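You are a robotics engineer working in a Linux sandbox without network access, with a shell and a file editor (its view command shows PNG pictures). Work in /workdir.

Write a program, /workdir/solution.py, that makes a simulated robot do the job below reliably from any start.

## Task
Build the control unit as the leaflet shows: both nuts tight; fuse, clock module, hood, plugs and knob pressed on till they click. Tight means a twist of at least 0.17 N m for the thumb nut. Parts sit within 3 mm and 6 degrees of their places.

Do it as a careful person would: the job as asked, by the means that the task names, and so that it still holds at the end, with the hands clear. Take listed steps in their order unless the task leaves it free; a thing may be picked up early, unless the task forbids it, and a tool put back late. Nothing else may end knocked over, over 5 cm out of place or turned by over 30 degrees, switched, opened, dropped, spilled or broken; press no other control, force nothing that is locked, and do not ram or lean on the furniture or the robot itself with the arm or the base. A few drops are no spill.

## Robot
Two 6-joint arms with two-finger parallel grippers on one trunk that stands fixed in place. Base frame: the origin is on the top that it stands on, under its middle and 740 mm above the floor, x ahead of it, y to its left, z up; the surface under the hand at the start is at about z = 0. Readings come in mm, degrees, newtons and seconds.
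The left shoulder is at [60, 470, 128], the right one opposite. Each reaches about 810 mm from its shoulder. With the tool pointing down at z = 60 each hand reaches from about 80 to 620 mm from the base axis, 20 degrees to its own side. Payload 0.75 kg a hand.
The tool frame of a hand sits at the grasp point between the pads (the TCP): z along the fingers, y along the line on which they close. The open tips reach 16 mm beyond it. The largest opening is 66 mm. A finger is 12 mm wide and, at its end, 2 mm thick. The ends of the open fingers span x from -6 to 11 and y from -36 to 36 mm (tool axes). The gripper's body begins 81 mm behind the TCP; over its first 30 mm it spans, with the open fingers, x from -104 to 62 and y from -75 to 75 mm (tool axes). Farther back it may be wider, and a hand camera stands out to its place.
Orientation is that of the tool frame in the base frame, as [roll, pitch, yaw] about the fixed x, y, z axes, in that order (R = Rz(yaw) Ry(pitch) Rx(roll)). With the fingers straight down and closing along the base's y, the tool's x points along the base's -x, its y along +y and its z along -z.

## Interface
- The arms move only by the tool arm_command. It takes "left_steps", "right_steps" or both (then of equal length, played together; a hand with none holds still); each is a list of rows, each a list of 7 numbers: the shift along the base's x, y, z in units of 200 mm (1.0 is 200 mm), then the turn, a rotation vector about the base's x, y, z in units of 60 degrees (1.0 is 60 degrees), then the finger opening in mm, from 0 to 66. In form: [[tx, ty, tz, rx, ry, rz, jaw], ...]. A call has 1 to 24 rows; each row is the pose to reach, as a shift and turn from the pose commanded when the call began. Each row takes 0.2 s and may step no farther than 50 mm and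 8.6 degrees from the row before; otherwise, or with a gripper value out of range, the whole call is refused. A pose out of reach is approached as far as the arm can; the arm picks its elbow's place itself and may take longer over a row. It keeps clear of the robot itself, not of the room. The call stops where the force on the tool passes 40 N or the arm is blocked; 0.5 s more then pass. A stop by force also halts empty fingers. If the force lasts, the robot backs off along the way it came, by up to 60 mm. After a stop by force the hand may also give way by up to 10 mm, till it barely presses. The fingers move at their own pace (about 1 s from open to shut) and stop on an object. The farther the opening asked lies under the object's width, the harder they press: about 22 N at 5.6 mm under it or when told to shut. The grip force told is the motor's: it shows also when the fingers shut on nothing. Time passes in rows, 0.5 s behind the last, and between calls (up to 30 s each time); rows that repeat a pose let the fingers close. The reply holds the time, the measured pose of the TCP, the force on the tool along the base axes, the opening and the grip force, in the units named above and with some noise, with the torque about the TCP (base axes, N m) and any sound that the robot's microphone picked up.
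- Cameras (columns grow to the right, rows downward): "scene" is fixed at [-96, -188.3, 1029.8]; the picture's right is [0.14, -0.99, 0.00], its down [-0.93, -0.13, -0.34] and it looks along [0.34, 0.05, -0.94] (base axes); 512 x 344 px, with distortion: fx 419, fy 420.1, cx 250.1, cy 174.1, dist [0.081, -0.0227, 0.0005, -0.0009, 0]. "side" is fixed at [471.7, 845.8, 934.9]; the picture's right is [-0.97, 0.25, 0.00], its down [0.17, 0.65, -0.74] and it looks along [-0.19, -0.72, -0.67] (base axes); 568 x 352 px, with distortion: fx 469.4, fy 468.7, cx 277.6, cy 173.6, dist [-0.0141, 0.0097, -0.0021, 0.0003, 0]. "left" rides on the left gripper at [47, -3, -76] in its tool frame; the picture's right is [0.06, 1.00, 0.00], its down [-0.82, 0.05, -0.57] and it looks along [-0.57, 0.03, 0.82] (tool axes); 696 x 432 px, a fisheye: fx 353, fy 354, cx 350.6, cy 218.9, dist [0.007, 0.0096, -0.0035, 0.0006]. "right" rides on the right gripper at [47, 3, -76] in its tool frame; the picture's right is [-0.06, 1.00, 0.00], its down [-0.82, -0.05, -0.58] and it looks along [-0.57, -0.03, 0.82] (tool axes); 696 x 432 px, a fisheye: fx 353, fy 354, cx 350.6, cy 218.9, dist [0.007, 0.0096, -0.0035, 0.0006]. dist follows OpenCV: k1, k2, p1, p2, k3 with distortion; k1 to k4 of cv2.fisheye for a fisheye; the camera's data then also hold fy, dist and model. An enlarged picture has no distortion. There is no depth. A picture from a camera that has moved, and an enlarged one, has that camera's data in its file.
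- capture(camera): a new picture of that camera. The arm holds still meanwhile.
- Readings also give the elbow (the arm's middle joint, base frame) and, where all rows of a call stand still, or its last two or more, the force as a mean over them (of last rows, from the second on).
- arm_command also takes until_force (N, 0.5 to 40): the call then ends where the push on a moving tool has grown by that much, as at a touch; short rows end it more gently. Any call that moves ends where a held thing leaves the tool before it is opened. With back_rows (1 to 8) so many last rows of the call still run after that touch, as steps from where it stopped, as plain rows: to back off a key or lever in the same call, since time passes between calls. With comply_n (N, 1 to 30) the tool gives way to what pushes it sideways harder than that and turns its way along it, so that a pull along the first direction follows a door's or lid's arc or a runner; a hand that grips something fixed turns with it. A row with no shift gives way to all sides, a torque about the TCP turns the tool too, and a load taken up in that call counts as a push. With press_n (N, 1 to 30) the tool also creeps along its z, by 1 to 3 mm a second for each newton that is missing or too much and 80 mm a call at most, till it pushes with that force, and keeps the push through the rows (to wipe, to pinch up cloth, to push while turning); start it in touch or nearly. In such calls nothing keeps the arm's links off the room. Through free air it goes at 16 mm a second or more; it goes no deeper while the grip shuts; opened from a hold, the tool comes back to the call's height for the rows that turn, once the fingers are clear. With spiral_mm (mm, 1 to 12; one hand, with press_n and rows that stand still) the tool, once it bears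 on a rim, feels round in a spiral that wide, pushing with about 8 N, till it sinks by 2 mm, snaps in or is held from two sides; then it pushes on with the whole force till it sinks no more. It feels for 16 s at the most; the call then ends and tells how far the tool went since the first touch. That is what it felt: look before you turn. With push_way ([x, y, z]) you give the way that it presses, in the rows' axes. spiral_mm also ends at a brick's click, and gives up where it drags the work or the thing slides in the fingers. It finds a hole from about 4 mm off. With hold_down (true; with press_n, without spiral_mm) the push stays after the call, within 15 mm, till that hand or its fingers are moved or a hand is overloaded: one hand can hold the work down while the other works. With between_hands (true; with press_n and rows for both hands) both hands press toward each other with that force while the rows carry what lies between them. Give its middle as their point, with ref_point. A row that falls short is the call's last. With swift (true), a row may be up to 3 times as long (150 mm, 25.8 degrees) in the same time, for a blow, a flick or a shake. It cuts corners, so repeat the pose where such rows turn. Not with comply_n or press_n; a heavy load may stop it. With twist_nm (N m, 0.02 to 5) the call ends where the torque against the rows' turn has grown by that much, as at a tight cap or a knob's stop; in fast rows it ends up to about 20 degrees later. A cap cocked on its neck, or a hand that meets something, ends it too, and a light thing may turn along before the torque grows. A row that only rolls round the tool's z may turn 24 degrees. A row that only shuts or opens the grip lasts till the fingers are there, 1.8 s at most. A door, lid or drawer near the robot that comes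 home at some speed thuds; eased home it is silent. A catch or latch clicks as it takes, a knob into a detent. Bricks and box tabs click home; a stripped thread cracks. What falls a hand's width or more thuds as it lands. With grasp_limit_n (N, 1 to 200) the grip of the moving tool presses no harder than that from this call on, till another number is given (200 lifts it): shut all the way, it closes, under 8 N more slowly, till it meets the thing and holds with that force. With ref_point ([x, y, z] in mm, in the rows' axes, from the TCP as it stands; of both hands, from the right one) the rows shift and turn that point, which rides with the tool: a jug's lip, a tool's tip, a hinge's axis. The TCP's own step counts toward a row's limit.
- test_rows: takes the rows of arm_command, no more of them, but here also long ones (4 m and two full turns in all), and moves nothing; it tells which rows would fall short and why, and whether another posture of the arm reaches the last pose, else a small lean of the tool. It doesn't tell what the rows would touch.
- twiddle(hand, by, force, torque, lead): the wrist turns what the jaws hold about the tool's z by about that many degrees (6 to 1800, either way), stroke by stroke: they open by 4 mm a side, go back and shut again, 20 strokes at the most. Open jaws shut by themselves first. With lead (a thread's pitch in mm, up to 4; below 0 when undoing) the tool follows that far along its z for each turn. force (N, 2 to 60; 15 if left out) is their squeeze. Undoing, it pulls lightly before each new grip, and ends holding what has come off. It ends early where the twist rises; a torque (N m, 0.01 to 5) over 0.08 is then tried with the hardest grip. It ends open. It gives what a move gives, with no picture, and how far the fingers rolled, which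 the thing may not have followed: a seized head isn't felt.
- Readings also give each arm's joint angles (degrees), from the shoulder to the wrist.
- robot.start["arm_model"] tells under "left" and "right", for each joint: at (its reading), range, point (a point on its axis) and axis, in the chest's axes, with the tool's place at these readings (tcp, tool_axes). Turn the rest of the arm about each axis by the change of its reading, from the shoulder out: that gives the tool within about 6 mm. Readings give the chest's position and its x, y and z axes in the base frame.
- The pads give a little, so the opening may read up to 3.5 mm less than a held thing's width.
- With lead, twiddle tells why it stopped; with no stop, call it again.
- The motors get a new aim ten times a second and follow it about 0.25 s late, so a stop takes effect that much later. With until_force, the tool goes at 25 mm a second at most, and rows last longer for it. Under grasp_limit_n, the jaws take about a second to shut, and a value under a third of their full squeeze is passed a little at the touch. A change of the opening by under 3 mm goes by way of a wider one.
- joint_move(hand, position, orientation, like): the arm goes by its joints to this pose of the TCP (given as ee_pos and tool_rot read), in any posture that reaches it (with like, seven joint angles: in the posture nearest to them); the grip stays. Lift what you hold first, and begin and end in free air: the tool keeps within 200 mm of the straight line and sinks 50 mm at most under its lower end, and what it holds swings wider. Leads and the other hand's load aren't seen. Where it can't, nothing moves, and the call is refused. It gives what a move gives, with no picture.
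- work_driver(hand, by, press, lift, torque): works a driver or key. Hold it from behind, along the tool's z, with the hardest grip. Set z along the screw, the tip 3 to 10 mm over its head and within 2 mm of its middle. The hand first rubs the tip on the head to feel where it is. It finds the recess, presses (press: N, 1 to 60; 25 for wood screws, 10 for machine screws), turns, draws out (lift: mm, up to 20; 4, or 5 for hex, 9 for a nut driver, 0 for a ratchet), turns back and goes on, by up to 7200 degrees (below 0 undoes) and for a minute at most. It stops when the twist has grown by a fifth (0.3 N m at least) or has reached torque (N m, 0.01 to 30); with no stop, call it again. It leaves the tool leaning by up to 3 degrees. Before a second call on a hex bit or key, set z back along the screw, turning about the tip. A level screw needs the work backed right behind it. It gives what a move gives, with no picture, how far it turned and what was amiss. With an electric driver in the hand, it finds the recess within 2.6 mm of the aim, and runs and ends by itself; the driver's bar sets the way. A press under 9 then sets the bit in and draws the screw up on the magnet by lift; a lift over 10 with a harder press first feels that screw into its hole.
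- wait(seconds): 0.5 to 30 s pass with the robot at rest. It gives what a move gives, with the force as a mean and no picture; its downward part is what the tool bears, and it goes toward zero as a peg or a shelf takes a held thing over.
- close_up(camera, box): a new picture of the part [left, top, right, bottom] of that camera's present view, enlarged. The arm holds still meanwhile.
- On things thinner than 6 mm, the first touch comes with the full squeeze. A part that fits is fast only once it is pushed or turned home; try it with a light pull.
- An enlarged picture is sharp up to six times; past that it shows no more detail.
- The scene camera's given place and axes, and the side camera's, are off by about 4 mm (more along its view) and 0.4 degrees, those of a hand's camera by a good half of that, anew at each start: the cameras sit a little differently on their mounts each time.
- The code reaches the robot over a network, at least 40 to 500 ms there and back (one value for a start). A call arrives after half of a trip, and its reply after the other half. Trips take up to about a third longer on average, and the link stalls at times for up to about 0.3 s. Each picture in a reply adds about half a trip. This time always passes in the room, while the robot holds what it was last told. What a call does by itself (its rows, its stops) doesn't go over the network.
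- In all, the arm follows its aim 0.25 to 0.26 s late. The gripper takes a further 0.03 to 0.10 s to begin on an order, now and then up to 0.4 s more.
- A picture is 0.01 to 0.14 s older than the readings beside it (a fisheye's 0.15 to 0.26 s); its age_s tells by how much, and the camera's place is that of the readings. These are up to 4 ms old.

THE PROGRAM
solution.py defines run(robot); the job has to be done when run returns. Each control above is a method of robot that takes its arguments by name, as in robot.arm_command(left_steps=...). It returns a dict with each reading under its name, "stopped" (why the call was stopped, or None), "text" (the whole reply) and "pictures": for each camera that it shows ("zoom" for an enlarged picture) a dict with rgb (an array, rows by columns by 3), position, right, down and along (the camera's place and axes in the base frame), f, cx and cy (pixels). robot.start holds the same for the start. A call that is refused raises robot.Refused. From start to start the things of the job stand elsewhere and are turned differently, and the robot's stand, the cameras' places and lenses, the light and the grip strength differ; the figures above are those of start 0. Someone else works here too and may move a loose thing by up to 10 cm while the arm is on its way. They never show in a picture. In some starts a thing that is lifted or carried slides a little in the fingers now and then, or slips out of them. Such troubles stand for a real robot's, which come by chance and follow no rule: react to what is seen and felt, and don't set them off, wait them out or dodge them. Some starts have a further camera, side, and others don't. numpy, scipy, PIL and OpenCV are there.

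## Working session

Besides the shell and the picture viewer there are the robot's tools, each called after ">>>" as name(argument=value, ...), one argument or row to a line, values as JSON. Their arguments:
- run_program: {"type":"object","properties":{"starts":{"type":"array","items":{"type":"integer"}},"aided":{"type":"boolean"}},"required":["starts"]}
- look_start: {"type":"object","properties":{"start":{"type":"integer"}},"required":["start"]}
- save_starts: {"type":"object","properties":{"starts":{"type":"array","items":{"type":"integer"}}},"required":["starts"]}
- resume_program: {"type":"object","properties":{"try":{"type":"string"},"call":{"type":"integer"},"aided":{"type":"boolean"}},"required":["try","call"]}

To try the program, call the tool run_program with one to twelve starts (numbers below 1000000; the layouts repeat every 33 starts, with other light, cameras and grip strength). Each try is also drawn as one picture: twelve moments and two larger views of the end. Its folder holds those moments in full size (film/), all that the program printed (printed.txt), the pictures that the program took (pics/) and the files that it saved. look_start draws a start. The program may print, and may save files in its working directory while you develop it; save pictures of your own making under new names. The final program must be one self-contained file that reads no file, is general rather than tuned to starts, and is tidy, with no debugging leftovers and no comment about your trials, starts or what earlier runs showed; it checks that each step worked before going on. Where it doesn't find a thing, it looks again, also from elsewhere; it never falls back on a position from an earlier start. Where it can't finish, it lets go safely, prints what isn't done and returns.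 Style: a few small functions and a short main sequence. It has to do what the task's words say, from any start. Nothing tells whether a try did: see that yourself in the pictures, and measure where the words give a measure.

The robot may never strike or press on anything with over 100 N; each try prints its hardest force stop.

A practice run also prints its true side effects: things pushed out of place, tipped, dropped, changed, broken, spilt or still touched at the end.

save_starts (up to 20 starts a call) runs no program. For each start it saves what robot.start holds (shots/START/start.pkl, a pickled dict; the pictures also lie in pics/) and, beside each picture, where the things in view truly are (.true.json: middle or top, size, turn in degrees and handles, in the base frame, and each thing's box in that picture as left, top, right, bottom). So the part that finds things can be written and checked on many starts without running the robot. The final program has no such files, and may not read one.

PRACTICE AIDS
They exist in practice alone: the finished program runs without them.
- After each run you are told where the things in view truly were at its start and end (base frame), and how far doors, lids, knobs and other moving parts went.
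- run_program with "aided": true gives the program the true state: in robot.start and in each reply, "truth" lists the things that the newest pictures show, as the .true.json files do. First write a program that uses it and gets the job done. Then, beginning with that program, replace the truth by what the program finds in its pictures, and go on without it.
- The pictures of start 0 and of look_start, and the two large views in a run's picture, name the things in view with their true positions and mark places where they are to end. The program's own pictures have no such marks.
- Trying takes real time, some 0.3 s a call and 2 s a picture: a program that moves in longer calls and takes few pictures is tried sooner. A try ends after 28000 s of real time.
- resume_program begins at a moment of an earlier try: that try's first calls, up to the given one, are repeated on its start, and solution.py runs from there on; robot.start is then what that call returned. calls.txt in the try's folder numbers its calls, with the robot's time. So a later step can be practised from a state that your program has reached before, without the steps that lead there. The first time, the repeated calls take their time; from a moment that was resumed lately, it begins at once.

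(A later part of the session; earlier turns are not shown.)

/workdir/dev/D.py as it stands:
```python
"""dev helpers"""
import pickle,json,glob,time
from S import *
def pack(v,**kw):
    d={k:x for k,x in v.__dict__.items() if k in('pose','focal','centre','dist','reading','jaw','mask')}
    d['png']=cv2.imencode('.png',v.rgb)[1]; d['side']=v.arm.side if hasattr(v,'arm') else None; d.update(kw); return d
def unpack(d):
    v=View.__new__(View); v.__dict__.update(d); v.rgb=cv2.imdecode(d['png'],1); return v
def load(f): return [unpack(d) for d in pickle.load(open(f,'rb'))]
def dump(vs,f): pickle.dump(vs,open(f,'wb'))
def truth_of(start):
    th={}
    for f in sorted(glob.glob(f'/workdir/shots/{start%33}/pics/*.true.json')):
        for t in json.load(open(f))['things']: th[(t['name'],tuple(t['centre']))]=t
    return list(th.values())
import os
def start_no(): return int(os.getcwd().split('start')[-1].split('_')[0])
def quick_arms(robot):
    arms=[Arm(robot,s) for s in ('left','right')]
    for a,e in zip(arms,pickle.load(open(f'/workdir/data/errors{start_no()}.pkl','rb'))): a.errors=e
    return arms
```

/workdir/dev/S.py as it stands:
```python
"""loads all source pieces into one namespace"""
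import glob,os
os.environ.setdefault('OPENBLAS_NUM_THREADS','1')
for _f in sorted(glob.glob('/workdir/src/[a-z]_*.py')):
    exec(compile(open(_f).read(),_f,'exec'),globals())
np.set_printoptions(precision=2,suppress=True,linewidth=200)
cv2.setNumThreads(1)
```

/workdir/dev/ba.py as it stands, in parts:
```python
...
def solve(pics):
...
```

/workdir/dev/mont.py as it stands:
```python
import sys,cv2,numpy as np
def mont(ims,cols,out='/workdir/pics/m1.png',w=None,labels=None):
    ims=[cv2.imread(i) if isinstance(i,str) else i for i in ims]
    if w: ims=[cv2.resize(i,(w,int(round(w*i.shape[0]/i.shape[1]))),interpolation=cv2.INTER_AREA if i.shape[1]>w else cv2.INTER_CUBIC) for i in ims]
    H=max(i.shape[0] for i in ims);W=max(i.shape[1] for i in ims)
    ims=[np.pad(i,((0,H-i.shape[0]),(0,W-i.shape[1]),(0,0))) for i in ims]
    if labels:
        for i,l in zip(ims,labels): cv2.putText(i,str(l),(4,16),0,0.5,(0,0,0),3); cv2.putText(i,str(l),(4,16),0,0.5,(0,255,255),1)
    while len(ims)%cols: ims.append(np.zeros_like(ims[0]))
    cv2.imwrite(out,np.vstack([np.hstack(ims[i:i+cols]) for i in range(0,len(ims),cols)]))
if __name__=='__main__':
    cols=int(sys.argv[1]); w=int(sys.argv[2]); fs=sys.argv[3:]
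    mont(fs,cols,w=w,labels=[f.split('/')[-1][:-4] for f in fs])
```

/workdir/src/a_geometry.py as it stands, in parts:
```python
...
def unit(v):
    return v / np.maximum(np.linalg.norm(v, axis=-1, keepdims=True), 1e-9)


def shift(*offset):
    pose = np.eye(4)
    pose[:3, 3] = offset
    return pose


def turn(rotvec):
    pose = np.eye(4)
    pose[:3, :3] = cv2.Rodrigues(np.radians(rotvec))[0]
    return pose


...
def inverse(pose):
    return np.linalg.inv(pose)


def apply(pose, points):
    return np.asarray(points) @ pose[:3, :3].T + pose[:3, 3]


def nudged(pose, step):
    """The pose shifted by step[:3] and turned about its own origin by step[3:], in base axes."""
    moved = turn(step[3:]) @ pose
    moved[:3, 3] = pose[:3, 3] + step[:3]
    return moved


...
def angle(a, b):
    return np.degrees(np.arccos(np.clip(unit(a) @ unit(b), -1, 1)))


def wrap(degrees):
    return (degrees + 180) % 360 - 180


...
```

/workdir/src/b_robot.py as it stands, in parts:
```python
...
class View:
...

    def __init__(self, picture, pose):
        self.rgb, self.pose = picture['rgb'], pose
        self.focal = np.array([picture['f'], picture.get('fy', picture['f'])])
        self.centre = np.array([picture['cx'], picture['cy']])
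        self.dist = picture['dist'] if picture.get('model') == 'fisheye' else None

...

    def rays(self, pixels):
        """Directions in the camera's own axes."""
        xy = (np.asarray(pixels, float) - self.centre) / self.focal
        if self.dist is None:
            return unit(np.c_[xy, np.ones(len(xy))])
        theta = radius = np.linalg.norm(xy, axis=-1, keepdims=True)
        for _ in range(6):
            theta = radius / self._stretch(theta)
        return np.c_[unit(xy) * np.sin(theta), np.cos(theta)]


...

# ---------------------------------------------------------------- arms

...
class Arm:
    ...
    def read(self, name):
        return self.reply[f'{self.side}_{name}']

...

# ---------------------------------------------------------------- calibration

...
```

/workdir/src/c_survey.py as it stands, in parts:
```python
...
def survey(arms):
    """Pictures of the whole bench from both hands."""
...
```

View /workdir/pics/m1.png

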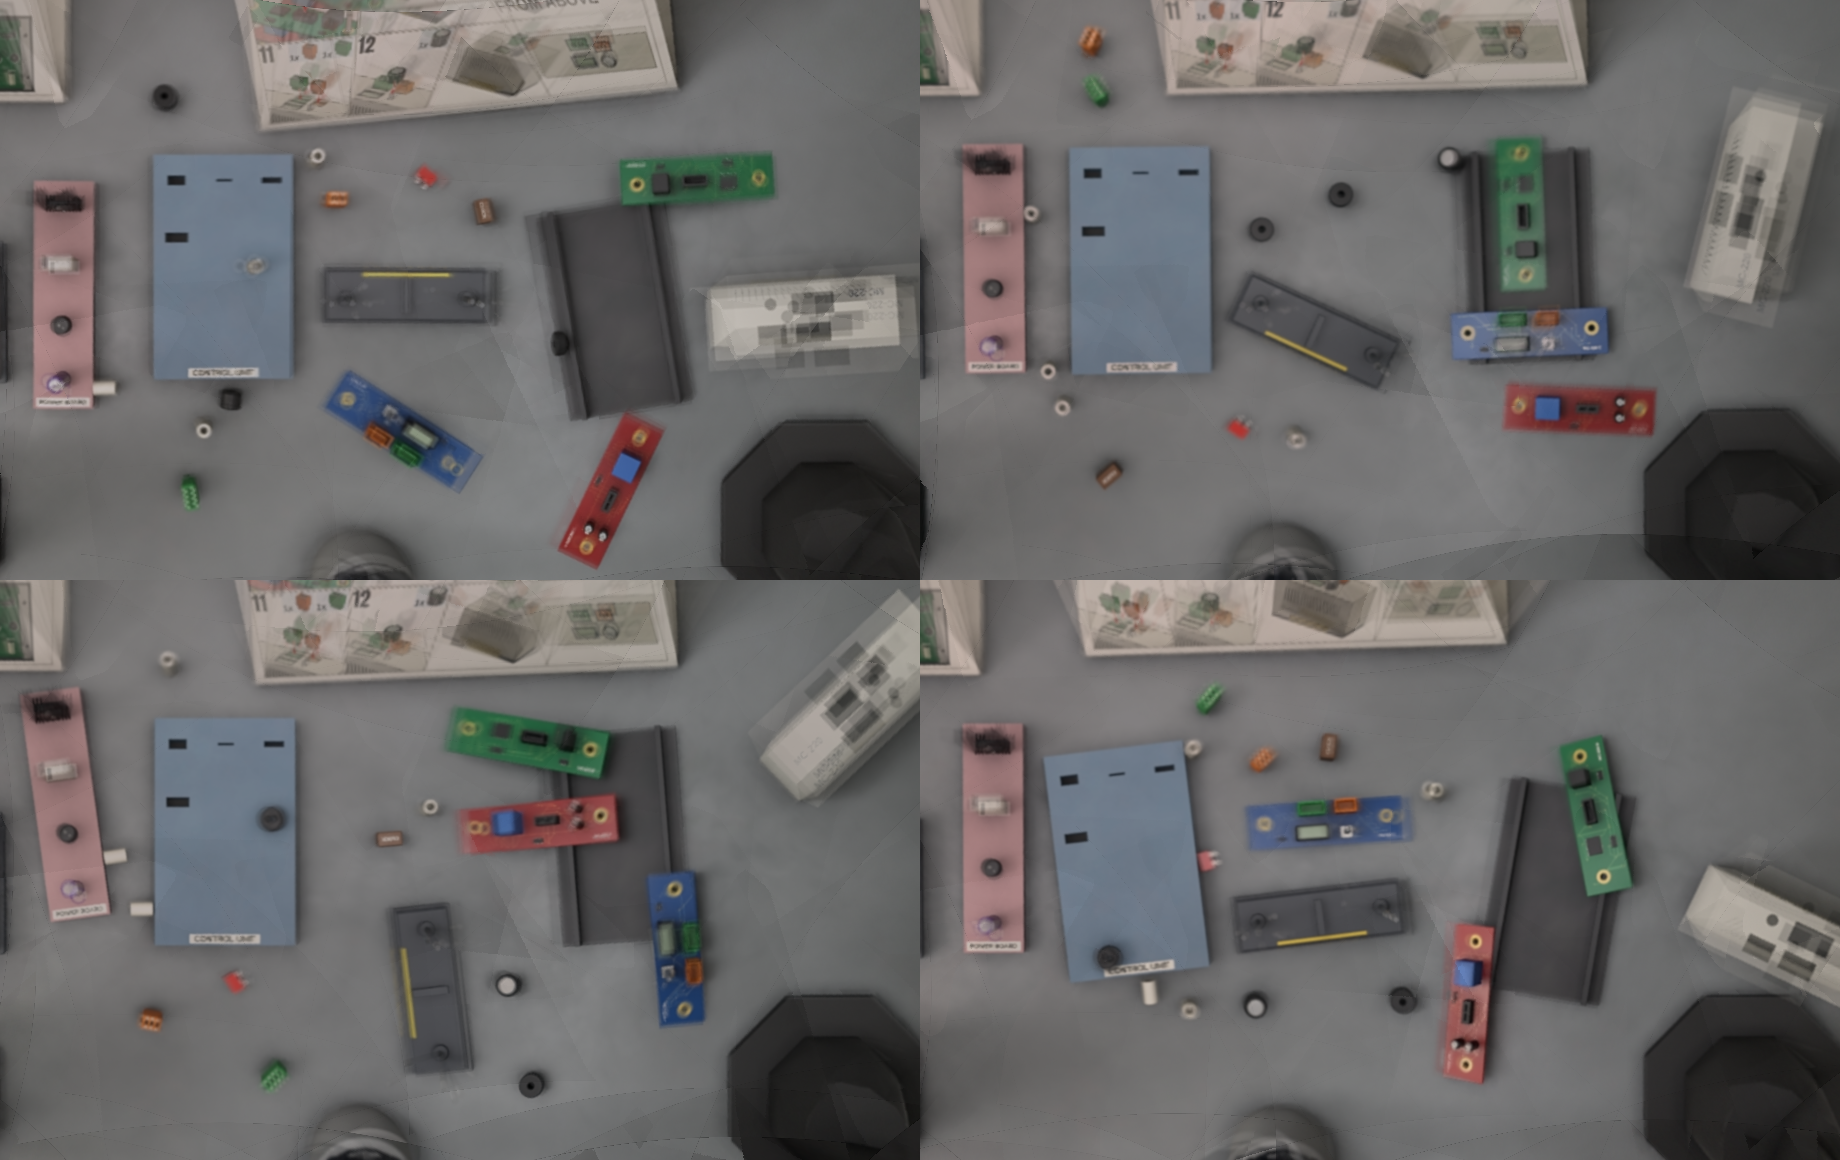

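```bash
cd /workdir && git init -q 2>/dev/null; mv src/c_survey.py src/h_survey.py && python - <<'E'
s=open('/workdir/src/b_robot.py').read()
a=s.index('# ---------------------------------------------------------------- arms'); c=s.index('# ---------------------------------------------------------------- calibration')
open('/workdir/src/d_views.py','w').write(s[:a].rstrip()+'\n')
open('/workdir/src/f_arms.py','w').write('\n\n'+s[a:c].rstrip()+'\n')
open('/workdir/src/g_calibration.py','w').write('\n\n'+s[c:].rstrip()+'\n')
E
rm src/b_robot.py
cat > src/b_shapes.py <<'E'


# ---------------------------------------------------------------- shapes

SKIN = 0.03


def prism(colour, outline, z, taper=(0, 0)):
    """A convex block. The taper draws its lower outline in along x and y, or, below zero, its upper one."""
    middle, taper = outline.mean(0), np.array(taper)
    inward = (middle - outline) / (np.ptp(outline, axis=0) / 2)
    return (colour, np.insert(outline + inward * np.maximum(taper, 0), 2, z[0], axis=1),
            np.insert(outline + inward * np.maximum(-taper, 0), 2, z[1], axis=1))


def box(colour, x, y, length, width, *z, **taper):
    """With a single z it is a flat mark on a face."""
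    corners = np.array([[-1, -1], [1, -1], [1, 1], [-1, 1]]) * [length / 2, width / 2]
    return prism(colour, corners + [x, y], z if len(z) == 2 else (z[0], z[0] + 0.1), **taper)


def disc(colour, x, y, diameter, *z, **taper):
    around = np.linspace(0, 2 * np.pi, 20, endpoint=False)
    corners = 0.506 * diameter * np.c_[np.cos(around), np.sin(around)]
    return prism(colour, corners + [x, y], z if len(z) == 2 else (z[0], z[0] + 0.1), **taper)


class Solid:
    """Convex blocks, kept as the planes that bound them."""

    def __init__(self, blocks):
        self.blocks, planes = blocks, []
        for _, low, high in blocks:
            sides = unit(np.cross(np.roll(low + high, -1, axis=0) - low - high, high - low))
            normals = np.vstack([-Z, Z, sides])
            planes.append(np.c_[normals, (normals * np.vstack([low[0], high[0], low])).sum(1)])
        self.firsts = np.cumsum([0] + [len(p) for p in planes[:-1]])
        self.normals, self.levels = np.vstack(planes)[:, :3], np.vstack(planes)[:, 3]
        self.corners = np.vstack([outline for block in blocks for outline in block[1:]])
        self.centre, self.size = (self.corners.min(0) + self.corners.max(0)) / 2, np.ptp(self.corners, axis=0)
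        self.radius = np.linalg.norm(self.corners - self.centre, axis=1).max()

    def distance(self, points):
        """About how far the points lie outside."""
        return np.maximum.reduceat(self.normals @ points.T - self.levels[:, None], self.firsts).min(0)

    def hides(self, points, eye):
        near = np.linalg.norm(np.cross(self.centre - eye, unit(points - eye)), axis=1) < self.radius
        start = (self.normals @ points[near].T - self.levels[:, None] + SKIN).astype(np.float32)
        end = (self.normals @ eye - self.levels + SKIN).astype(np.float32)[:, None]
        crossing = start / (start - end + 1e-9)
        enters = np.maximum.reduceat(np.where(start > 0, np.where(end > 0, 2, crossing), 0), self.firsts)
        leaves = np.minimum.reduceat(np.where(end > 0, crossing, 1), self.firsts)
        near[near] = (enters < leaves).any(0)
        return near


@dataclass
class Spots:
    """Points of a shape, each with the faces that meet there; along is zero for a point within a face."""
    points: np.ndarray
    along: np.ndarray
    faces: np.ndarray
    colours: np.ndarray

    def __getitem__(self, chosen):
        return Spots(self.points[chosen], self.along[chosen], self.faces[chosen], self.colours[chosen])


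class Shape(Solid):
    """A solid with spots on its edges and faces, by which it is found in pictures."""

    def __init__(self, *blocks, spacing=1.0):
        super().__init__(blocks)
        self.spacing, self.random = spacing, np.random.default_rng(0)
        self.edges, self.faces = self._spread(self._edge_spots), self._spread(self._face_spots)
        self.points = np.vstack([self.corners, self.edges.points, self.faces.points])

    def _spread(self, spots_of):
        rows = [(*spot, list(COLOURS).index(colour)) for (colour, low, high), first in zip(self.blocks, self.firsts)
                for spot in spots_of(low, high, first)]
        return Spots(*map(np.array, zip(*rows)))[self.random.permutation(len(rows))]

    def _edge_spots(self, low, high, first):
        for i in range(len(low)):
            side, before, after = first + 2 + i, first + 2 + (i - 1) % len(low), (i + 1) % len(low)
            edges = [(high[i], high[after], first + 1), (low[i], low[after], first), (low[i], high[i], before)]
            for a, b, other in edges[:3 if high[0, 2] - low[0, 2] > 0.2 else 1]:
                count = max(1, round(np.linalg.norm(b - a) / self.spacing))
                yield from ((a + (b - a) * (k + 0.5) / count, unit(b - a), (side, other)) for k in range(count))

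    def _face_spots(self, low, high, first):
        sides = [np.array([low[i - 1], low[i], high[i], high[i - 1]]) for i in [*range(1, len(low)), 0]]
        for face, outline in enumerate([low, high, *sides], first):
            for b, c in zip(outline[1:], outline[2:]):
                area = np.linalg.norm(np.cross(b - outline[0], c - outline[0])) / 2
                for weights in self.random.dirichlet([1, 1, 1], int(area / (1.5 * self.spacing) ** 2 + self.random.random())):
                    yield weights @ [outline[0], b, c], np.zeros(3), (face, face)

    def in_sight(self, spots, eye, limit):
        """Up to so many of the spots, seen from the eye. A round wall shows an edge only at its outline."""
        normals = self.normals[spots.faces]
        facing = np.einsum('nfk,nk->nf', normals, unit(eye - spots.points))
        smooth = (normals[:, 0] * normals[:, 1]).sum(1) > 0.93
        on_edge = np.where(smooth, facing[:, 0] * facing[:, 1] < 0, facing.max(1) > 0)
        on_face = facing[:, 0] > 0.15 + 0.85 * (np.arange(len(facing)) * 0.618 % 1)
        spots = spots[np.flatnonzero(on_edge if spots is self.edges else on_face)[:limit]]
        return spots[~self.hides(spots.points, eye)]


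def hand(opening, inner=None):
    """The gripper in its tool frame; with inner, the room that its fingers sweep in closing to that width."""
    inner = opening if inner is None else inner
    levels = [(-72, -28, 29, 6, 27.5), (-50, -28, 29, 5.3, 27.5), (-31, -21, 20, 3.8, 23.3), (15.7, -1.6, 8.4, 0, 1.7)]
    blocks = [box('any', 0, 0, 44, 154, -112, -72), box('any', 42, 0, 42, 30, -100, -71),
              box('any', -36, 0, 136, 64, -150, -101), box('any', 0, 0, 64, 64, -215, -150)]
    for side in (-1, 1):
        outlines = []
        for z, back, front, inside, outside in levels:
            near, far = sorted([side * (inner / 2 + inside), side * (opening / 2 + outside)])
            outlines.append(np.array([[back, near, z], [front, near, z], [front, far, z], [back, far, z]]))
        blocks += [('any', low, high) for low, high in zip(outlines, outlines[1:])]
    return Solid(blocks)
E
cat > src/c_parts.py <<'E'


# ---------------------------------------------------------------- the parts, each in the axes it has in the finished unit

# Hue, its spread, saturation from and to, brightness from and to; the bench is grey and of brightness 1.
COLOURS = {
    'any': (0, 999, -1, 2, -1, 9), 'black': (0, 999, -1, 0.35, -1, 0.62), 'dark': (0, 999, -1, 0.35, -1, 0.8),
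    'pale': (0, 999, -1, 0.3, 1.1, 9), 'cream': (40, 999, -1, 0.35, 0.8, 9),
    'red': (358, 14, 0.25, 2, 0.2, 9), 'orange': (24, 10, 0.55, 2, 0.3, 9), 'brown': (22, 14, 0.2, 0.65, 0.2, 9),
    'yellow': (45, 14, 0.25, 2, 0.5, 9), 'green': (135, 30, 0.2, 2, 0.15, 9), 'blue': (218, 16, 0.3, 2, 0.2, 9),
    'sky': (208, 16, 0.15, 0.5, 0.15, 9), 'pink': (350, 20, 0.12, 0.4, 0.3, 9),
}
POSTS = [(-62, 3), (62, 3)]


def board(colour, *components):
    rings = [disc(tint, *post, size, z) for post in POSTS for tint, size, z in [('yellow', 14, 1.6), ('any', 7, 1.65)]]
    return Shape(box(colour, 0, 0, 156, 46, 0, 1.6), *rings, *components, spacing=2)


def plug(colour, ways):
    length = 5 * ways + 4
    marks = [box(tint, 5 * way - 2.5 * (ways - 1), y, 3, width, 26) for way in range(ways)
             for tint, y, width in [('black', 0, 4.5), ('pale', -4.3, 2.2), ('pale', 4.3, 2.2)]]
    return Shape(box(colour, 0, 0, length, 13, 10, 26), box(colour, 0, 0, length - 3, 8, 2, 10),
                 box(colour, 0, 0, length - 3, 8, 0, 2, taper=(1, 1)), *marks)


SHAPES = {
    'base': Shape(box('dark', 0, 0, 170, 58, 0, 8), box('dark', 0, 0, 162, 50, 8, 11.5), box('dark', 0, 1, 7, 35, 11.5, 14),
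                  box('yellow', 0, -21, 90, 3, 11.5), *[disc('dark', *post, 14, 11.5, 14) for post in POSTS],
                  *[disc('any', *post, 6, 14, 70) for post in POSTS],
                  *[disc('any', *post, 6, 70, 72, taper=(-1.2, -1.2)) for post in POSTS], spacing=2),
    'supply board': board('red', box('blue', -32, 2, 20, 20, 1.6, 18), box('black', 8, 3, 23, 9, 1.6, 10),
                          disc('any', 42, 11, 10, 1.6, 14), disc('any', 42, -5, 10, 1.6, 14), box('black', -4, -16, 9, 5, 1.6, 3)),
    'logic board': board('green', box('black', 40, 5, 16, 18, 1.6, 17), box('black', 4.5, 2, 25, 11, 1.6, 10),
                         box('black', -30, 5, 16, 16, 1.6, 3.5)),
    'display board': board('blue', box('green', -14, 13, 27, 13, 1.6, 19), box('green', -14, 13, 22, 9, 19),
                           box('orange', 20, 13, 22, 13, 1.6, 19), box('orange', 20, 13, 17, 9, 19),
                           box('black', -14, -10, 31, 15, 1.6, 19), box('any', -14, -10, 27, 11, 19),
                           box('any', 20, -12, 12, 12, 1.6, 8), disc('any', 20, -12, 6, 8, 32)),
    'hood': Shape(box('cream', 0, 0, 170, 58, 0, 77), box('any', -14, 13, 29, 16, 77), box('any', 20, 13, 24, 16, 77),
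                  box('any', -14, -10, 34, 18, 77), disc('any', 20, -12, 10, 77), spacing=2.5),
    'spacer': Shape(disc('cream', 0, 0, 14, 0, 22), disc('any', 0, 0, 7, 22), disc('any', 0, 0, 7, -0.1, 0.15)),
    'nut': Shape(disc('black', 0, 0, 24, 4, 13), disc('black', 0, 0, 14, 0, 4), disc('black', 0, 0, 7, 13),
                 disc('black', 0, 0, 7, -0.1, 0.15)),
    'knob': Shape(disc('black', 0, 0, 22, 0, 16), disc('pale', 0, 0, 16, 16), disc('black', 0, 0, 7, -0.1, 0.15)),
    'fuse': Shape(box('red', 0, 0, 19, 5, 7, 19), *[box('any', x, 0, 5, 2, 2, 7) for x in (-4.7, 4.7)],
                  *[box('any', x, 0, 5, 2, 0, 2, taper=(1.2, 0.5)) for x in (-4.7, 4.7)]),
    'clock module': Shape(box('brown', 0, 0, 24, 14, 6.5, 18.5), box('black', 0, 0, 20, 6, 1.5, 6.5),
                          box('black', 0, 0, 20, 6, 0, 1.5, taper=(1, 1))),
    'green plug': plug('green', 4),
    'orange plug': plug('orange', 3),
}
E
cat > src/e_fitting.py <<'E'


# ---------------------------------------------------------------- fitting a shape to pictures

def likeness(tones, colours):
    """From 0 to 1, how well the tones agree with the colours, given by their numbers."""
    hue, saturation, value = np.moveaxis(cv2.cvtColor(tones, cv2.COLOR_RGB2HSV), -1, 0)
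    middle, spread, dull, vivid, dim, bright = np.moveaxis(np.float32(list(COLOURS.values()))[colours], -1, 0)
    margins = [(spread - abs(wrap(hue - middle))) / 8, (saturation - dull) / 0.12, (vivid - saturation) / 0.12,
               (value - dim) / 0.3, (bright - value) / 0.4]
    return np.clip(0.5 + np.min(margins, axis=0), 0, 1)


def seen(shape, spots, pose, view, cover, limit=700):
    """The spots that the view shows of the shape at that pose, and where they are. Cover is (solid, pose) pairs."""
    eye = view.pose[:3, 3]
    spots = shape.in_sight(spots, apply(inverse(pose), eye), limit)
    points = apply(pose, spots.points)
    free = view.shows(points)
    for solid, place in [view.fingers, *cover]:
        free[free] = ~solid.hides(apply(inverse(place), points[free]), apply(inverse(place), eye))
    return spots[free], points[free]


def outward(shape, spots, pose, eye):
    """For spots on edges, the direction across the edge and across the line of sight, away from their block."""
    local = apply(inverse(pose), eye) - spots.points
    across = unit(np.cross(spots.along, local))
    side = np.sign((across * shape.normals[spots.faces].sum(1)).sum(1) + 1e-9)
    return across * side[:, None] @ pose[:3, :3].T


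def edge_offsets(view, spots, points, across, reach):
    """Looks across each edge for steps of colour: their offsets in mm, their strengths, and the width of a step."""
    start = view.pixels(points)
    way = view.pixels(points + 0.1 * across) * 10 - start * 10
    scale = np.median(np.linalg.norm(way, axis=1))
    step = max(reach / 12, 0.6 / scale)
    offsets = step * np.arange(-int(reach / step) - 4, int(reach / step) + 5)
    tones = view.tones(start[:, None] + offsets[:, None] * way[:, None], 0.8 * step * scale)
    shades = np.log(tones + 0.15)
    change = np.linalg.norm(shades[:, 2:] - shades[:, :-2], axis=2)
    before, peak, after = change[:, 1:-3], change[:, 2:-2], change[:, 3:-1]
    exact = offsets[3:-3] + step * 0.5 * (before - after) / np.minimum(before + after - 2 * peak, -1e-6)
    own = likeness(np.ascontiguousarray(tones[:, :-6]), spots.colours[:, None])
    strength = ((peak > before) & (peak >= after)) * peak ** 2 / (peak ** 2 + 0.12 ** 2) * (0.4 + 0.6 * own)
    return np.clip(exact, -99, 99), strength, step


def fit(shape, pose, views, reach, cover=(), spread=(10, 10, 10, 15, 15, 15), axes=np.eye(4)):
    """Draws the shape's edges onto those in the views, from up to reach mm away.

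    The spread tells how far the pose may be off, in the given axes. All views but the last may be a little off too.
    """
    first = pose @ shift(*shape.centre)
    frame = np.kron(np.eye(2), axes[:3, :3])
    trust = np.diag(np.full(6 + 2 * len(views), 0.5 ** -2))
    trust[:6, :6], trust[-2:, -2:] = frame @ np.diag(np.array(spread, float) ** -2) @ frame.T, 1e4 * np.eye(2)
    state = np.zeros(len(trust))
    for span in np.geomspace(reach, 0.8, 2 + int(np.log2(reach))):
        slopes, offsets, strengths, steps = [], [], [], []
        for i, view in enumerate(views):
            spots, points = seen(shape, shape.edges, pose, view, cover)
            if len(points) < 8:
                continue
            across, slope = outward(shape, spots, pose, view.pose[:3, 3]), np.zeros((len(points), len(state)))
            slope[:, :6] = np.c_[across, np.radians(np.cross(points - apply(pose, shape.centre), across))]
            slope[:, 6 + 2 * i:8 + 2 * i] = across @ view.pose[:3, :2]
            slack = view.pose[:3, :2] @ state[6 + 2 * i:8 + 2 * i]
            offset, strength, step = edge_offsets(view, spots, points + slack, across, span)
            padding = ((0, 0), (0, 30 - offset.shape[1]))
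            slopes += [slope]
            offsets += [np.pad(offset, padding)]
            strengths += [np.pad(strength, padding)]
            steps += [np.full(len(points), step)]
        if not slopes:
            break
        state += agreeing_step(*map(np.concatenate, (slopes, offsets, strengths, steps)), span, trust, state)
        pose = nudged(first, state[:6]) @ shift(*-shape.centre)
    return pose


def agreeing_step(slope, offsets, strengths, steps, span, trust, state):
    """The step on which most edges agree, each choosing the nearest strong one of its offsets."""
    move, rows = np.zeros(len(state)), np.arange(len(slope))
    for width in np.geomspace(0.6 * span, 0.2 * span, 6):
        width = np.maximum(width, steps)
        appeal = strengths * np.exp(-0.5 * ((offsets - (slope @ move)[:, None]) / width[:, None]) ** 2)
        best = appeal.argmax(1)
        weight = appeal[rows, best] / (3 * width) ** 2
        move = np.linalg.solve(slope.T @ (slope * weight[:, None]) + trust,
                               slope.T @ (weight * offsets[rows, best]) - trust @ state)
    return move


def agreement(shape, pose, views, cover=()):
    """From 0 to 1, how well the views bear out the shape's edges and colours at that pose."""
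    edges, colours = [np.zeros(5)], [np.zeros(5)]
    for view in views:
        spots, points = seen(shape, shape.edges, pose, view, cover)
        if len(points) >= 8:
            across = outward(shape, spots, pose, view.pose[:3, 3])
            offsets, strengths, step = edge_offsets(view, spots, points, across, 1.5)
            edges.append((strengths * np.exp(-0.5 * (offsets / max(0.5, 1.2 * step)) ** 2)).max(1))
        spots, points = seen(shape, shape.faces, pose, view, cover, 400)
        if len(points) >= 8:
            colours.append(likeness(view.tones(view.pixels(points)[None], 1), spots.colours)[0][spots.colours > 0])
    return np.concatenate(edges).mean() * np.concatenate(colours).mean()
E
python - <<'E'
s=open('/workdir/src/d_views.py').read()
s=s.replace('''    def __init__(self, picture, pose):
        self.rgb, self.pose = picture['rgb'], pose
''','''    def __init__(self, picture, pose):
        self.rgb, self.pose, self.blurred = picture['rgb'], pose, {}
''')
s=s.replace('''    def rays(self, pixels):''','''    def shows(self, points):
        pixels = self.pixels(points)
        return np.all((pixels > 4) & (pixels < np.array(self.rgb.shape[1::-1]) - 5), axis=-1)

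    def tones(self, pixels, blur):
        """The colours at a table of pixels, as multiples of the bench's grey."""
        level = int(2 * np.log2(max(blur, 0.7) / 0.7))
        if level not in self.blurred:
            self.blurred[level] = cv2.GaussianBlur(self.rgb, (0, 0), 0.7 * 2 ** (level / 2))
        colours = cv2.remap(self.blurred[level], pixels.astype(np.float32), None, cv2.INTER_LINEAR, borderMode=cv2.BORDER_REPLICATE)
        return colours / np.float32(self.arm.grey)

    def rays(self, pixels):''')
open('/workdir/src/d_views.py','w').write(s)
s=open('/workdir/dev/D.py').read()
s=s.replace('''v.rgb=cv2.imdecode(d['png'],1); return v''','''v.rgb=cv2.imdecode(d['png'],1); v.blurred={}; return v''')
s+='''
class FakeArm: pass
def dress(vs,survey):
    """gives loaded views their arm's grey and fingers"""
    G=np.stack(np.meshgrid(np.arange(450,50,-8.),np.arange(300,-500,-8.),[0],indexing='ij'),-1).reshape(-1,3)
    arms={}
    for side in ('left','right'):
        a=arms[side]=FakeArm(); a.side=side; px=[]
        for v in survey:
            if v.side!=side: continue
            uv=v.pixels(G[v.shows(G)&(unit(v.pose[:3,3]-G)[...,2]>0.62)]).astype(int); uv=uv[v.mask[uv[:,1],uv[:,0]]>0]; px.append(v.rgb[uv[:,1],uv[:,0]])
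        a.grey=np.median(np.vstack(px),axis=0)
    for v in vs:
        v.arm=arms[v.side]; s=1 if v.side=='right' else -1
        M=shift(47,2.8*s,-75.8); M[:3,:3]=Rotation.from_matrix(np.array([[-.06*s,1,0],[-.82,-.05*s,-.575],[-.57,-.035*s,.82]]).T).as_matrix()
        v.fingers=(Solid(hand(v.jaw+5,v.jaw-5).blocks[4:]),v.pose@inverse(M))
    return vs
def kind_of(t):
    n=t['name']
    if 'plug' in n: return 'green plug' if t['size'][0]>22 else 'orange plug'
    return {'control unit base':'base','control unit hood':'hood','thumb nut':'nut','control knob':'knob','blade fuse':'fuse'}.get(n,n)
def overlay(v,items,gain=1.0):
    im=(np.clip(v.rgb/v.arm.grey*0.5*gain,0,1)**0.75*255).astype(np.uint8)[...,::-1].copy()
    for shape,pose in items:
        sp,P=seen(shape,shape.edges,pose,v,(),5000)
        for p in v.pixels(P): cv2.circle(im,(int(p[0]*16),int(p[1]*16)),16,(255,0,255),-1,cv2.LINE_AA,4)
    return im
'''
open('/workdir/dev/D.py','w').write(s)
E
cat > dev/t_fit.py <<'E'
import sys; sys.path[:0]=['/workdir/dev']
from D import *
from mont import mont
def sets():
    out=[]
    for f,sf in [(f'/workdir/runs/005_start{s}/parts.pkl',f'/workdir/runs/005_start{s}/survey.pkl') for s in (4,5,11,17)]+[(f'/workdir/data/odd{s}.pkl',f'/workdir/data/survey{s}.pkl') for s in (0,1,2,3,6,7,9,10,14,16)]:
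        vs=dress(load(f),load(sf)); g={}
        for v in vs: g.setdefault((v.name,tuple(v.truth['centre'])),[]).append(v)
        out+=[(f.split('/')[-2][9:] or f.split('/')[-1][:-4],kind_of(x[0].truth),x) for x in g.values()]
    return out
def init(kind,vs):
    t=vs[0].truth; sh=SHAPES[kind]; best=[]
    for az in ([0] if t['tilt']<3 or t['tilt']>175 else range(0,360,45)):
        for yaw in ([t['yaw']] if t['tilt']<60 else [t['yaw'],t['yaw']+90]):
            T=shift(*t['centre'])@turn(Z*yaw)@turn(t['tilt']*np.array([np.cos(np.radians(az)),np.sin(np.radians(az)),0]))@shift(*-sh.centre)
            T=fit(sh,T,vs,3); best.append((agreement(sh,T,vs),T))
    return max(best,key=lambda b:b[0])
if __name__=='__main__':
    res=[]
    for n,kind,vs in sets():
        t=time.time(); q,T=init(kind,vs); th=vs[0].truth
        print(n,kind,len(vs),'q%.2f'%q,(apply(T,SHAPES[kind].centre)-th['centre']).round(1),'tilt %.1f'%angle(T[:3,2],Z),th['tilt'],'%.1fs'%(time.time()-t)); res.append(T)
    dump(res,'/workdir/data/fits.pkl')
E
time python dev/t_fit.py > /tmp/o.txt; sort -k2,2 /tmp/o.txt | awk '{printf "%s | ", $0; if (NR%2==0) print ""}'
```

```text
11 base 4 q0.29 [ 1.1 -0.4 -1.3] tilt 3.0 0 0.4s | 17 base 4 q0.40 [ 1.5 -0.9 -0.4] tilt 0.9 0 0.3s | 
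4 base 4 q0.12 [ 0.   0.2 -1.3] tilt 2.5 0 0.3s | 5 base 2 q0.38 [ 0.3  1.3 -1.1] tilt 1.3 0 0.2s | 
11 clock module 1 q0.29 [ 5.3 -5.8 -6.8] tilt 0.3 0 0.1s | 17 clock module 1 q0.33 [ 2.7  0.8 -3.4] tilt 10.3 0 0.1s | 
4 clock module 4 q0.49 [-3.6 -0.5  0. ] tilt 88.7 90 1.6s | odd3 clock module 2 q0.09 [ 1.  -3.2 -1.2] tilt 5.3 0 0.1s | 
11 display board 1 q0.32 [ 2.1  1.6 -2.4] tilt 2.4 0 0.1s | 17 display board 4 q0.36 [ 0.4 -0.3  0.2] tilt 1.4 2 0.2s | 
4 display board 4 q0.36 [-1.7 -3.1  0.5] tilt 4.7 5 2.1s | 5 display board 4 q0.34 [1.  1.7 0.1] tilt 1.9 2 0.4s | 
odd16 display board 2 q0.51 [0.1 1.  1.7] tilt 21.8 23 1.1s | 11 fuse 2 q0.64 [ 2.5  2.7 -0.3] tilt 89.3 90 0.8s | 
17 fuse 4 q0.65 [ 1.4 -0.8  0.2] tilt 88.7 90 1.7s | 4 fuse 4 q0.34 [ 0.8 -3.1 -0.9] tilt 81.5 90 1.4s | 
5 fuse 4 q0.60 [ 0.5  2.3 -0.3] tilt 88.1 90 1.7s | 11 green plug 2 q0.45 [ 3.1  0.5 -1.1] tilt 3.8 0 0.2s | 
17 green plug 3 q0.44 [ 2.2 -1.4  1. ] tilt 0.1 0 0.3s | 4 green plug 3 q0.38 [-2.7 -2.4  0.4] tilt 0.5 0 0.2s | 
odd9 green plug 2 q0.42 [0.1 0.3 0.8] tilt 88.9 90 1.3s | 11 hood 4 q0.30 [ 0.5  1.4 -0.7] tilt 0.2 0 0.3s | 
17 hood 4 q0.41 [-1.7 -0.5  0.3] tilt 0.1 0 0.3s | 4 hood 4 q0.42 [-2.5 -0.7  1.6] tilt 1.1 0 0.2s | 
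5 hood 4 q0.43 [3.7 2.7 0.5] tilt 0.2 0 0.3s | 11 knob 2 q0.47 [ 3.9  0.6 -0.9] tilt 2.1 0 0.2s | 
17 knob 2 q0.46 [ 1.3 -3.1 -0. ] tilt 1.6 0 0.2s | 4 knob 4 q0.52 [-3.2 -2.2  1. ] tilt 16.3 16 0.9s | 
5 knob 4 q0.44 [-1.3  3.   0.4] tilt 1.2 0 0.4s | odd10 knob 2 q0.29 [ 1.3  2.8 -0.7] tilt 11.8 13 0.5s | 
odd16 knob 2 q0.43 [-0.8  2.  -1.4] tilt 7.0 0 0.2s | odd7 knob 2 q0.41 [ 1.1  0.4 -2.3] tilt 89.1 88 0.8s | 
11 logic board 4 q0.16 [-1.  -0.2  0.2] tilt 18.4 9 1.5s | 17 logic board 4 q0.43 [-0.7 -2.   0.2] tilt 1.0 0 0.1s | 
4 logic board 4 q0.35 [-2.7 -0.3  1.7] tilt 1.4 0 0.2s | 5 logic board 4 q0.45 [2.  3.4 0.4] tilt 0.1 0 0.3s | 
odd2 logic board 2 q0.45 [0.8 1.8 4.1] tilt 19.8 18 0.9s | 11 nut 3 q0.61 [3.4 1.2 0.4] tilt 2.5 0 0.3s | 
11 nut 4 q0.40 [ 0.9  0.1 -0. ] tilt 173.2 180 0.5s | 17 nut 4 q0.55 [ 2.6 -2.5 -0.4] tilt 1.0 0 0.3s | 
17 nut 4 q0.72 [ 0.6 -2.6 -0.9] tilt 0.2 0 0.3s | 4 nut 1 q0.64 [-5.2 -2.1 -0.9] tilt 18.7 0 0.0s | 
4 nut 4 q0.55 [-3.3 -0.9  0.4] tilt 5.4 0 0.2s | 5 nut 1 q0.78 [ 2.7  2.5 -4.4] tilt 3.7 0 0.1s | 
5 nut 2 q0.75 [-0.4  0.5  0.5] tilt 3.2 0 0.2s | odd0 nut 2 q0.71 [ 1.6  0.8 -1.2] tilt 1.1 0 0.2s | 
odd1 nut 2 q0.70 [ 1.3 -0.1 -0.3] tilt 4.9 0 0.2s | odd14 nut 2 q0.70 [0.3 0.4 0.4] tilt 1.2 0 0.2s | 
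odd6 nut 2 q0.66 [-1.6  1.7 -0.5] tilt 5.6 0 0.2s | odd7 nut 2 q0.47 [-1.  -0.4  0.9] tilt 56.6 56 0.4s | 
17 orange plug 3 q0.56 [ 1.6 -1.3  0.4] tilt 0.0 0 0.3s | 5 orange plug 3 q0.47 [-2.1  3.4  0.1] tilt 91.3 90 1.7s | 
4 spacer 4 q0.12 [-0.4 -1.   1.6] tilt 2.5 0 0.1s | 4 spacer 4 q0.27 [-2.1 -2.1  1.1] tilt 89.9 90 1.1s | 
5 spacer 4 q0.44 [-1.6  2.2  0.8] tilt 90.6 90 1.3s | odd1 spacer 2 q0.55 [-1.7 -0.3 -1.2] tilt 90.0 90 0.8s | 
odd14 spacer 2 q0.48 [ 1.  -0.1  1.3] tilt 90.2 90 0.7s | odd14 spacer 2 q0.48 [0.8 0.4 1.7] tilt 90.4 90 0.7s | 
odd6 spacer 2 q0.54 [-1.3  3.2  2.4] tilt 89.6 90 0.7s | odd7 spacer 2 q0.16 [-3.1  1.3  0.4] tilt 96.9 90 0.6s | 
11 supply board 4 q0.15 [ 0.8 -0.5  0.5] tilt 0.7 0 0.4s | 17 supply board 4 q0.45 [-0.3 -1.  -0.4] tilt 0.3 0 0.2s | 
4 supply board 4 q0.39 [-3.  -1.7  1. ] tilt 0.4 0 0.2s | 5 supply board 4 q0.47 [ 1.1  2.3 -0.2] tilt 0.1 0 0.4s | 
odd6 supply board 2 q0.51 [-1.   2.2  0.4] tilt 18.6 19 0.9s | 
real	0m42.822s
user	0m36.047s
sys	0m6.692s
```

```bash
cd /workdir && cat > dev/t_fit2.py <<'E'
import sys; sys.path[:0]=['/workdir/dev']
from t_fit import *
res=pickle.load(open('/workdir/data/fits.pkl','rb')); ims=[]
for (n,kind,vs),T in zip(sets(),res):
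    if n not in('17','4','odd14','odd6') or kind not in('nut','fuse','supply board','green plug','knob'): continue
    sh=SHAPES[kind]; out=[]
    c=np.array(vs[0].truth['centre']); T=T.copy(); T[:3,3]+=c-apply(T,sh.centre)
    for v in vs:
        U=fit(sh,T,[v],5,spread=(5,5,0.01,.01,.01,.01),axes=v.pose); U=fit(sh,U,[v],2,spread=(5,5,0.01,.01,.01,.01),axes=v.pose)
        out.append(((U[:3,3]-T[:3,3])@v.pose[:3,:2]).round(1))
    print(n,kind,vs[0].side,*out, [round(v.focal[0]) for v in vs][:1], vs[0].centre)
    if n in('17','odd14','odd6'):
        sv=dress(load(f'/workdir/runs/005_start17/survey.pkl' if n=='17' else f'/workdir/data/survey{n[3:]}.pkl'),load(f'/workdir/runs/005_start17/survey.pkl' if n=='17' else f'/workdir/data/survey{n[3:]}.pkl'))
        sv=[v for v in sv if v.shows(c) and unit(v.pose[:3,3]-c)[2]>0.7]
        U=fit(sh,T,sv,3); print('    survey',len(sv),(U[:3,3]-T[:3,3]).round(1))
E
python dev/t_fit2.py; cat runs/005_start17/pics/$(ls runs/005_start17/pics | grep zoom | grep json | head -1)
```

```text
4 nut left [1.2 4.3] [1859] [299.3 879.4]
4 fuse left [0.9 4. ] [-3.5  0.2] [4.  0.1] [-0.8 -3.2] [1904] [351.3 814.1]
4 supply board right [ 2.2 -2.6] [3.5 2.5] [-2.3 -0. ] [-0.3  3.7] [676] [362.9 581.2]
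4 nut right [ 3.5 -2.4] [3.4 2.3] [-1.9 -1.6] [-0.7  2.8] [1900] [392.4 807.9]
4 green plug right [ 4.  -2.3] [3.3 2.9] [-1.3  3.1] [1904] [345.8 814.1]
4 knob right [ 3.4 -2.6] [3.7 2.7] [-2.4 -1.2] [-0.8  3.9] [1891] [386.3 829.3]
17 nut left [1.1 4.5] [-2.9 -0.1] [ 4.8 -0.6] [-0.9 -3. ] [1888] [357.1 839.3]
    survey 11 [ 4.3 -2.1  0.6]
17 green plug left [-0.2  1.9] [ 3.1 -1. ] [-2.1 -0.7] [1898] [357.2 823.9]
    survey 9 [ 2.2 -1.6 -1.1]
17 supply board right [0.2 0.2] [0.9 0.3] [0.  0.6] [0.8 0.6] [658] [356.1 577.4]
    survey 9 [-0.2 -0.3 -0.3]
17 nut right [-1.3 -0.5] [ 1.7 -2.1] [-0.7  0.9] [2.9 0.1] [1895] [392.3 818.6]
    survey 13 [ 1.7 -2.1 -1.5]
17 fuse right [-0.6  0.5] [ 0.6 -1. ] [0.2 1.3] [ 1.8 -0.1] [1898] [345.8 829.8]
    survey 13 [ 1.1 -0.1 -0.7]
17 knob right [-0.3  2.6] [3.5 0.2] [1881] [327.7 849.7]
    survey 11 [ 2.  -2.6 -0.8]
odd6 nut left [-0.6 -1.6] [ 2.9 -1. ] [1868] [339.5 875.3]
    survey 9 [-3.7  3.1 -1.1]
odd6 supply board right [2.3 2.4] [-1.3  2.3] [730] [383.6 626.8]
    survey 11 [-0.5  2.2  0.7]
odd14 nut left [0.5 0.9] [0.3 0.5] [1898] [322.4 818.8]
    survey 11 [ 0.7 -0.5 -1.6]
{"position": [320.3, 185.2, 210.2], "right": [0.6908, 0.7226, 0.0253], "down": [0.6759, -0.6578, 0.3324], "along": [0.2568, -0.2125, -0.9428], "f": 1888.3, "cx": 357.1, "cy": 839.3, "age_s": 0.176}
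```

```bash
cd /workdir && cat > dev/t_fit3.py <<'E'
import sys; sys.path[:0]=['/workdir/dev']
from D import *
for s in (0,2,3,6,7,9,10,14,16):
    sv=load(f'/workdir/data/survey{s}.pkl'); dress(sv,sv); E={'left':[],'right':[]}
    for t in truth_of(s):
        kind=kind_of(t); sh=SHAPES[kind]; c=np.array(t['centre'])
        if t['tilt']>0 or kind in('base',): continue
        T=shift(*c)@turn(Z*t['yaw'])@shift(*-sh.centre)
        for side in E:
            vs=[v for v in sv if v.side==side and v.shows(c) and unit(v.pose[:3,3]-c)[2]>0.7]
            if len(vs)<3: continue
            U=fit(sh,T,vs,6,spread=(9,9,9,.1,.1,5)); E[side].append(np.r_[c,apply(U,sh.centre)-c])
    txt=[]
    for side,e in E.items():
        e=np.array(e); c=e[:,:3]-[270,-50,0]
        A=np.zeros((len(e),2,4)); A[:,0,0]=A[:,1,1]=1; A[:,0,2]=-c[:,1]; A[:,1,2]=c[:,0]; A[:,:,3]=c[:,:2]; A=A.reshape(-1,4); b=e[:,3:5].ravel(); w=np.ones(len(b))
        for _ in range(8): x=np.linalg.lstsq(A*w[:,None],b*w,rcond=None)[0]; w=1/np.sqrt(1+((A@x-b)/0.7)**2)
        txt.append(f'{side} n{len(e)} shift {x[:2].round(1)} rot {np.degrees(x[2]):.2f} scale {100*x[3]:.2f}% res {np.median(abs(A@x-b)):.1f} z {np.median(e[:,5]):.1f}')
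    print(s,*txt,sep='  |  ')
E
python dev/t_fit3.py; python -c "
import pickle
for s in (0,6,7):
    d=pickle.load(open(f'/workdir/shots/{s}/start.pkl','rb')); print(d['chest position'],d['chest axes'],d['arm_model']['left']['point'][:2],d['arm_model']['right']['point'][:2],d['arm_model']['right']['axis'][0])"
```

```text
0  |  left n10 shift [ 2.6 -0.9] rot 0.29 scale 0.05% res 0.2 z -0.6  |  right n7 shift [2.8 0.4] rot 0.24 scale 0.07% res 0.1 z -0.5
2  |  left n10 shift [0.7 1.6] rot -0.05 scale -0.10% res 0.1 z 1.7  |  right n7 shift [ 0.6 -0.1] rot 0.15 scale 0.15% res 0.1 z 0.1
3  |  left n11 shift [ 5.7 -2.3] rot -0.11 scale -0.21% res 0.6 z -0.5  |  right n6 shift [6.  0.2] rot -0.49 scale 0.03% res 0.3 z -2.1
6  |  left n10 shift [-1.   2.1] rot 0.24 scale 0.19% res 0.3 z 1.2  |  right n7 shift [-0.9  2.9] rot 0.24 scale 0.17% res 0.1 z 1.0
7  |  left n8 shift [-7.1 -1.5] rot 0.13 scale 0.03% res 0.3 z -2.9  |  right n4 shift [-4.   1.8] rot -0.22 scale -0.57% res 0.1 z -1.7
9  |  left n9 shift [-1.5 -0.4] rot -0.27 scale 0.03% res 0.2 z 0.6  |  right n5 shift [-1.4 -0.8] rot -0.25 scale 0.06% res 0.2 z 0.1
10  |  left n9 shift [0.9 0.8] rot 0.66 scale 0.12% res 0.1 z -0.1  |  right n7 shift [1.3 2.9] rot 0.56 scale 0.00% res 0.2 z -0.9
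14  |  left n7 shift [ 0.4 -0.5] rot -0.10 scale 0.03% res 0.2 z 0.2  |  right n5 shift [ 0.1 -1.7] rot -0.02 scale 0.16% res 0.1 z 0.8
16  |  left n11 shift [-2.1  2. ] rot 0.44 scale 0.21% res 0.2 z 0.4  |  right n8 shift [-2.   0.9] rot 0.71 scale 0.04% res 0.2 z 0.9
[0.0, 0.1, 127.9] [[1.0, 0.0, 0.0], [0.0, 1.0, 0.0], [0.0, 0.0, 1.0]] [[60.0, 470.0, -48.0], [60.0, 470.0, 0.0]] [[60.0, -470.0, -48.0], [60.0, -470.0, 0.0]] [0.0, 0.0, 1.0]
[-0.1, 0.2, 128.0] [[1.0, 0.0, 0.0], [0.0, 1.0, 0.0], [0.0, 0.0, 1.0]] [[60.0, 470.0, -48.0], [60.0, 470.0, 0.0]] [[60.0, -470.0, -48.0], [60.0, -470.0, 0.0]] [0.0, 0.0, 1.0]
[0.1, 0.0, 128.1] [[1.0, 0.0, 0.0], [0.0, 1.0, 0.0], [0.0, 0.0, 1.0]] [[60.0, 470.0, -48.0], [60.0, 470.0, 0.0]] [[60.0, -470.0, -48.0], [60.0, -470.0, 0.0]] [0.0, 0.0, 1.0]
```

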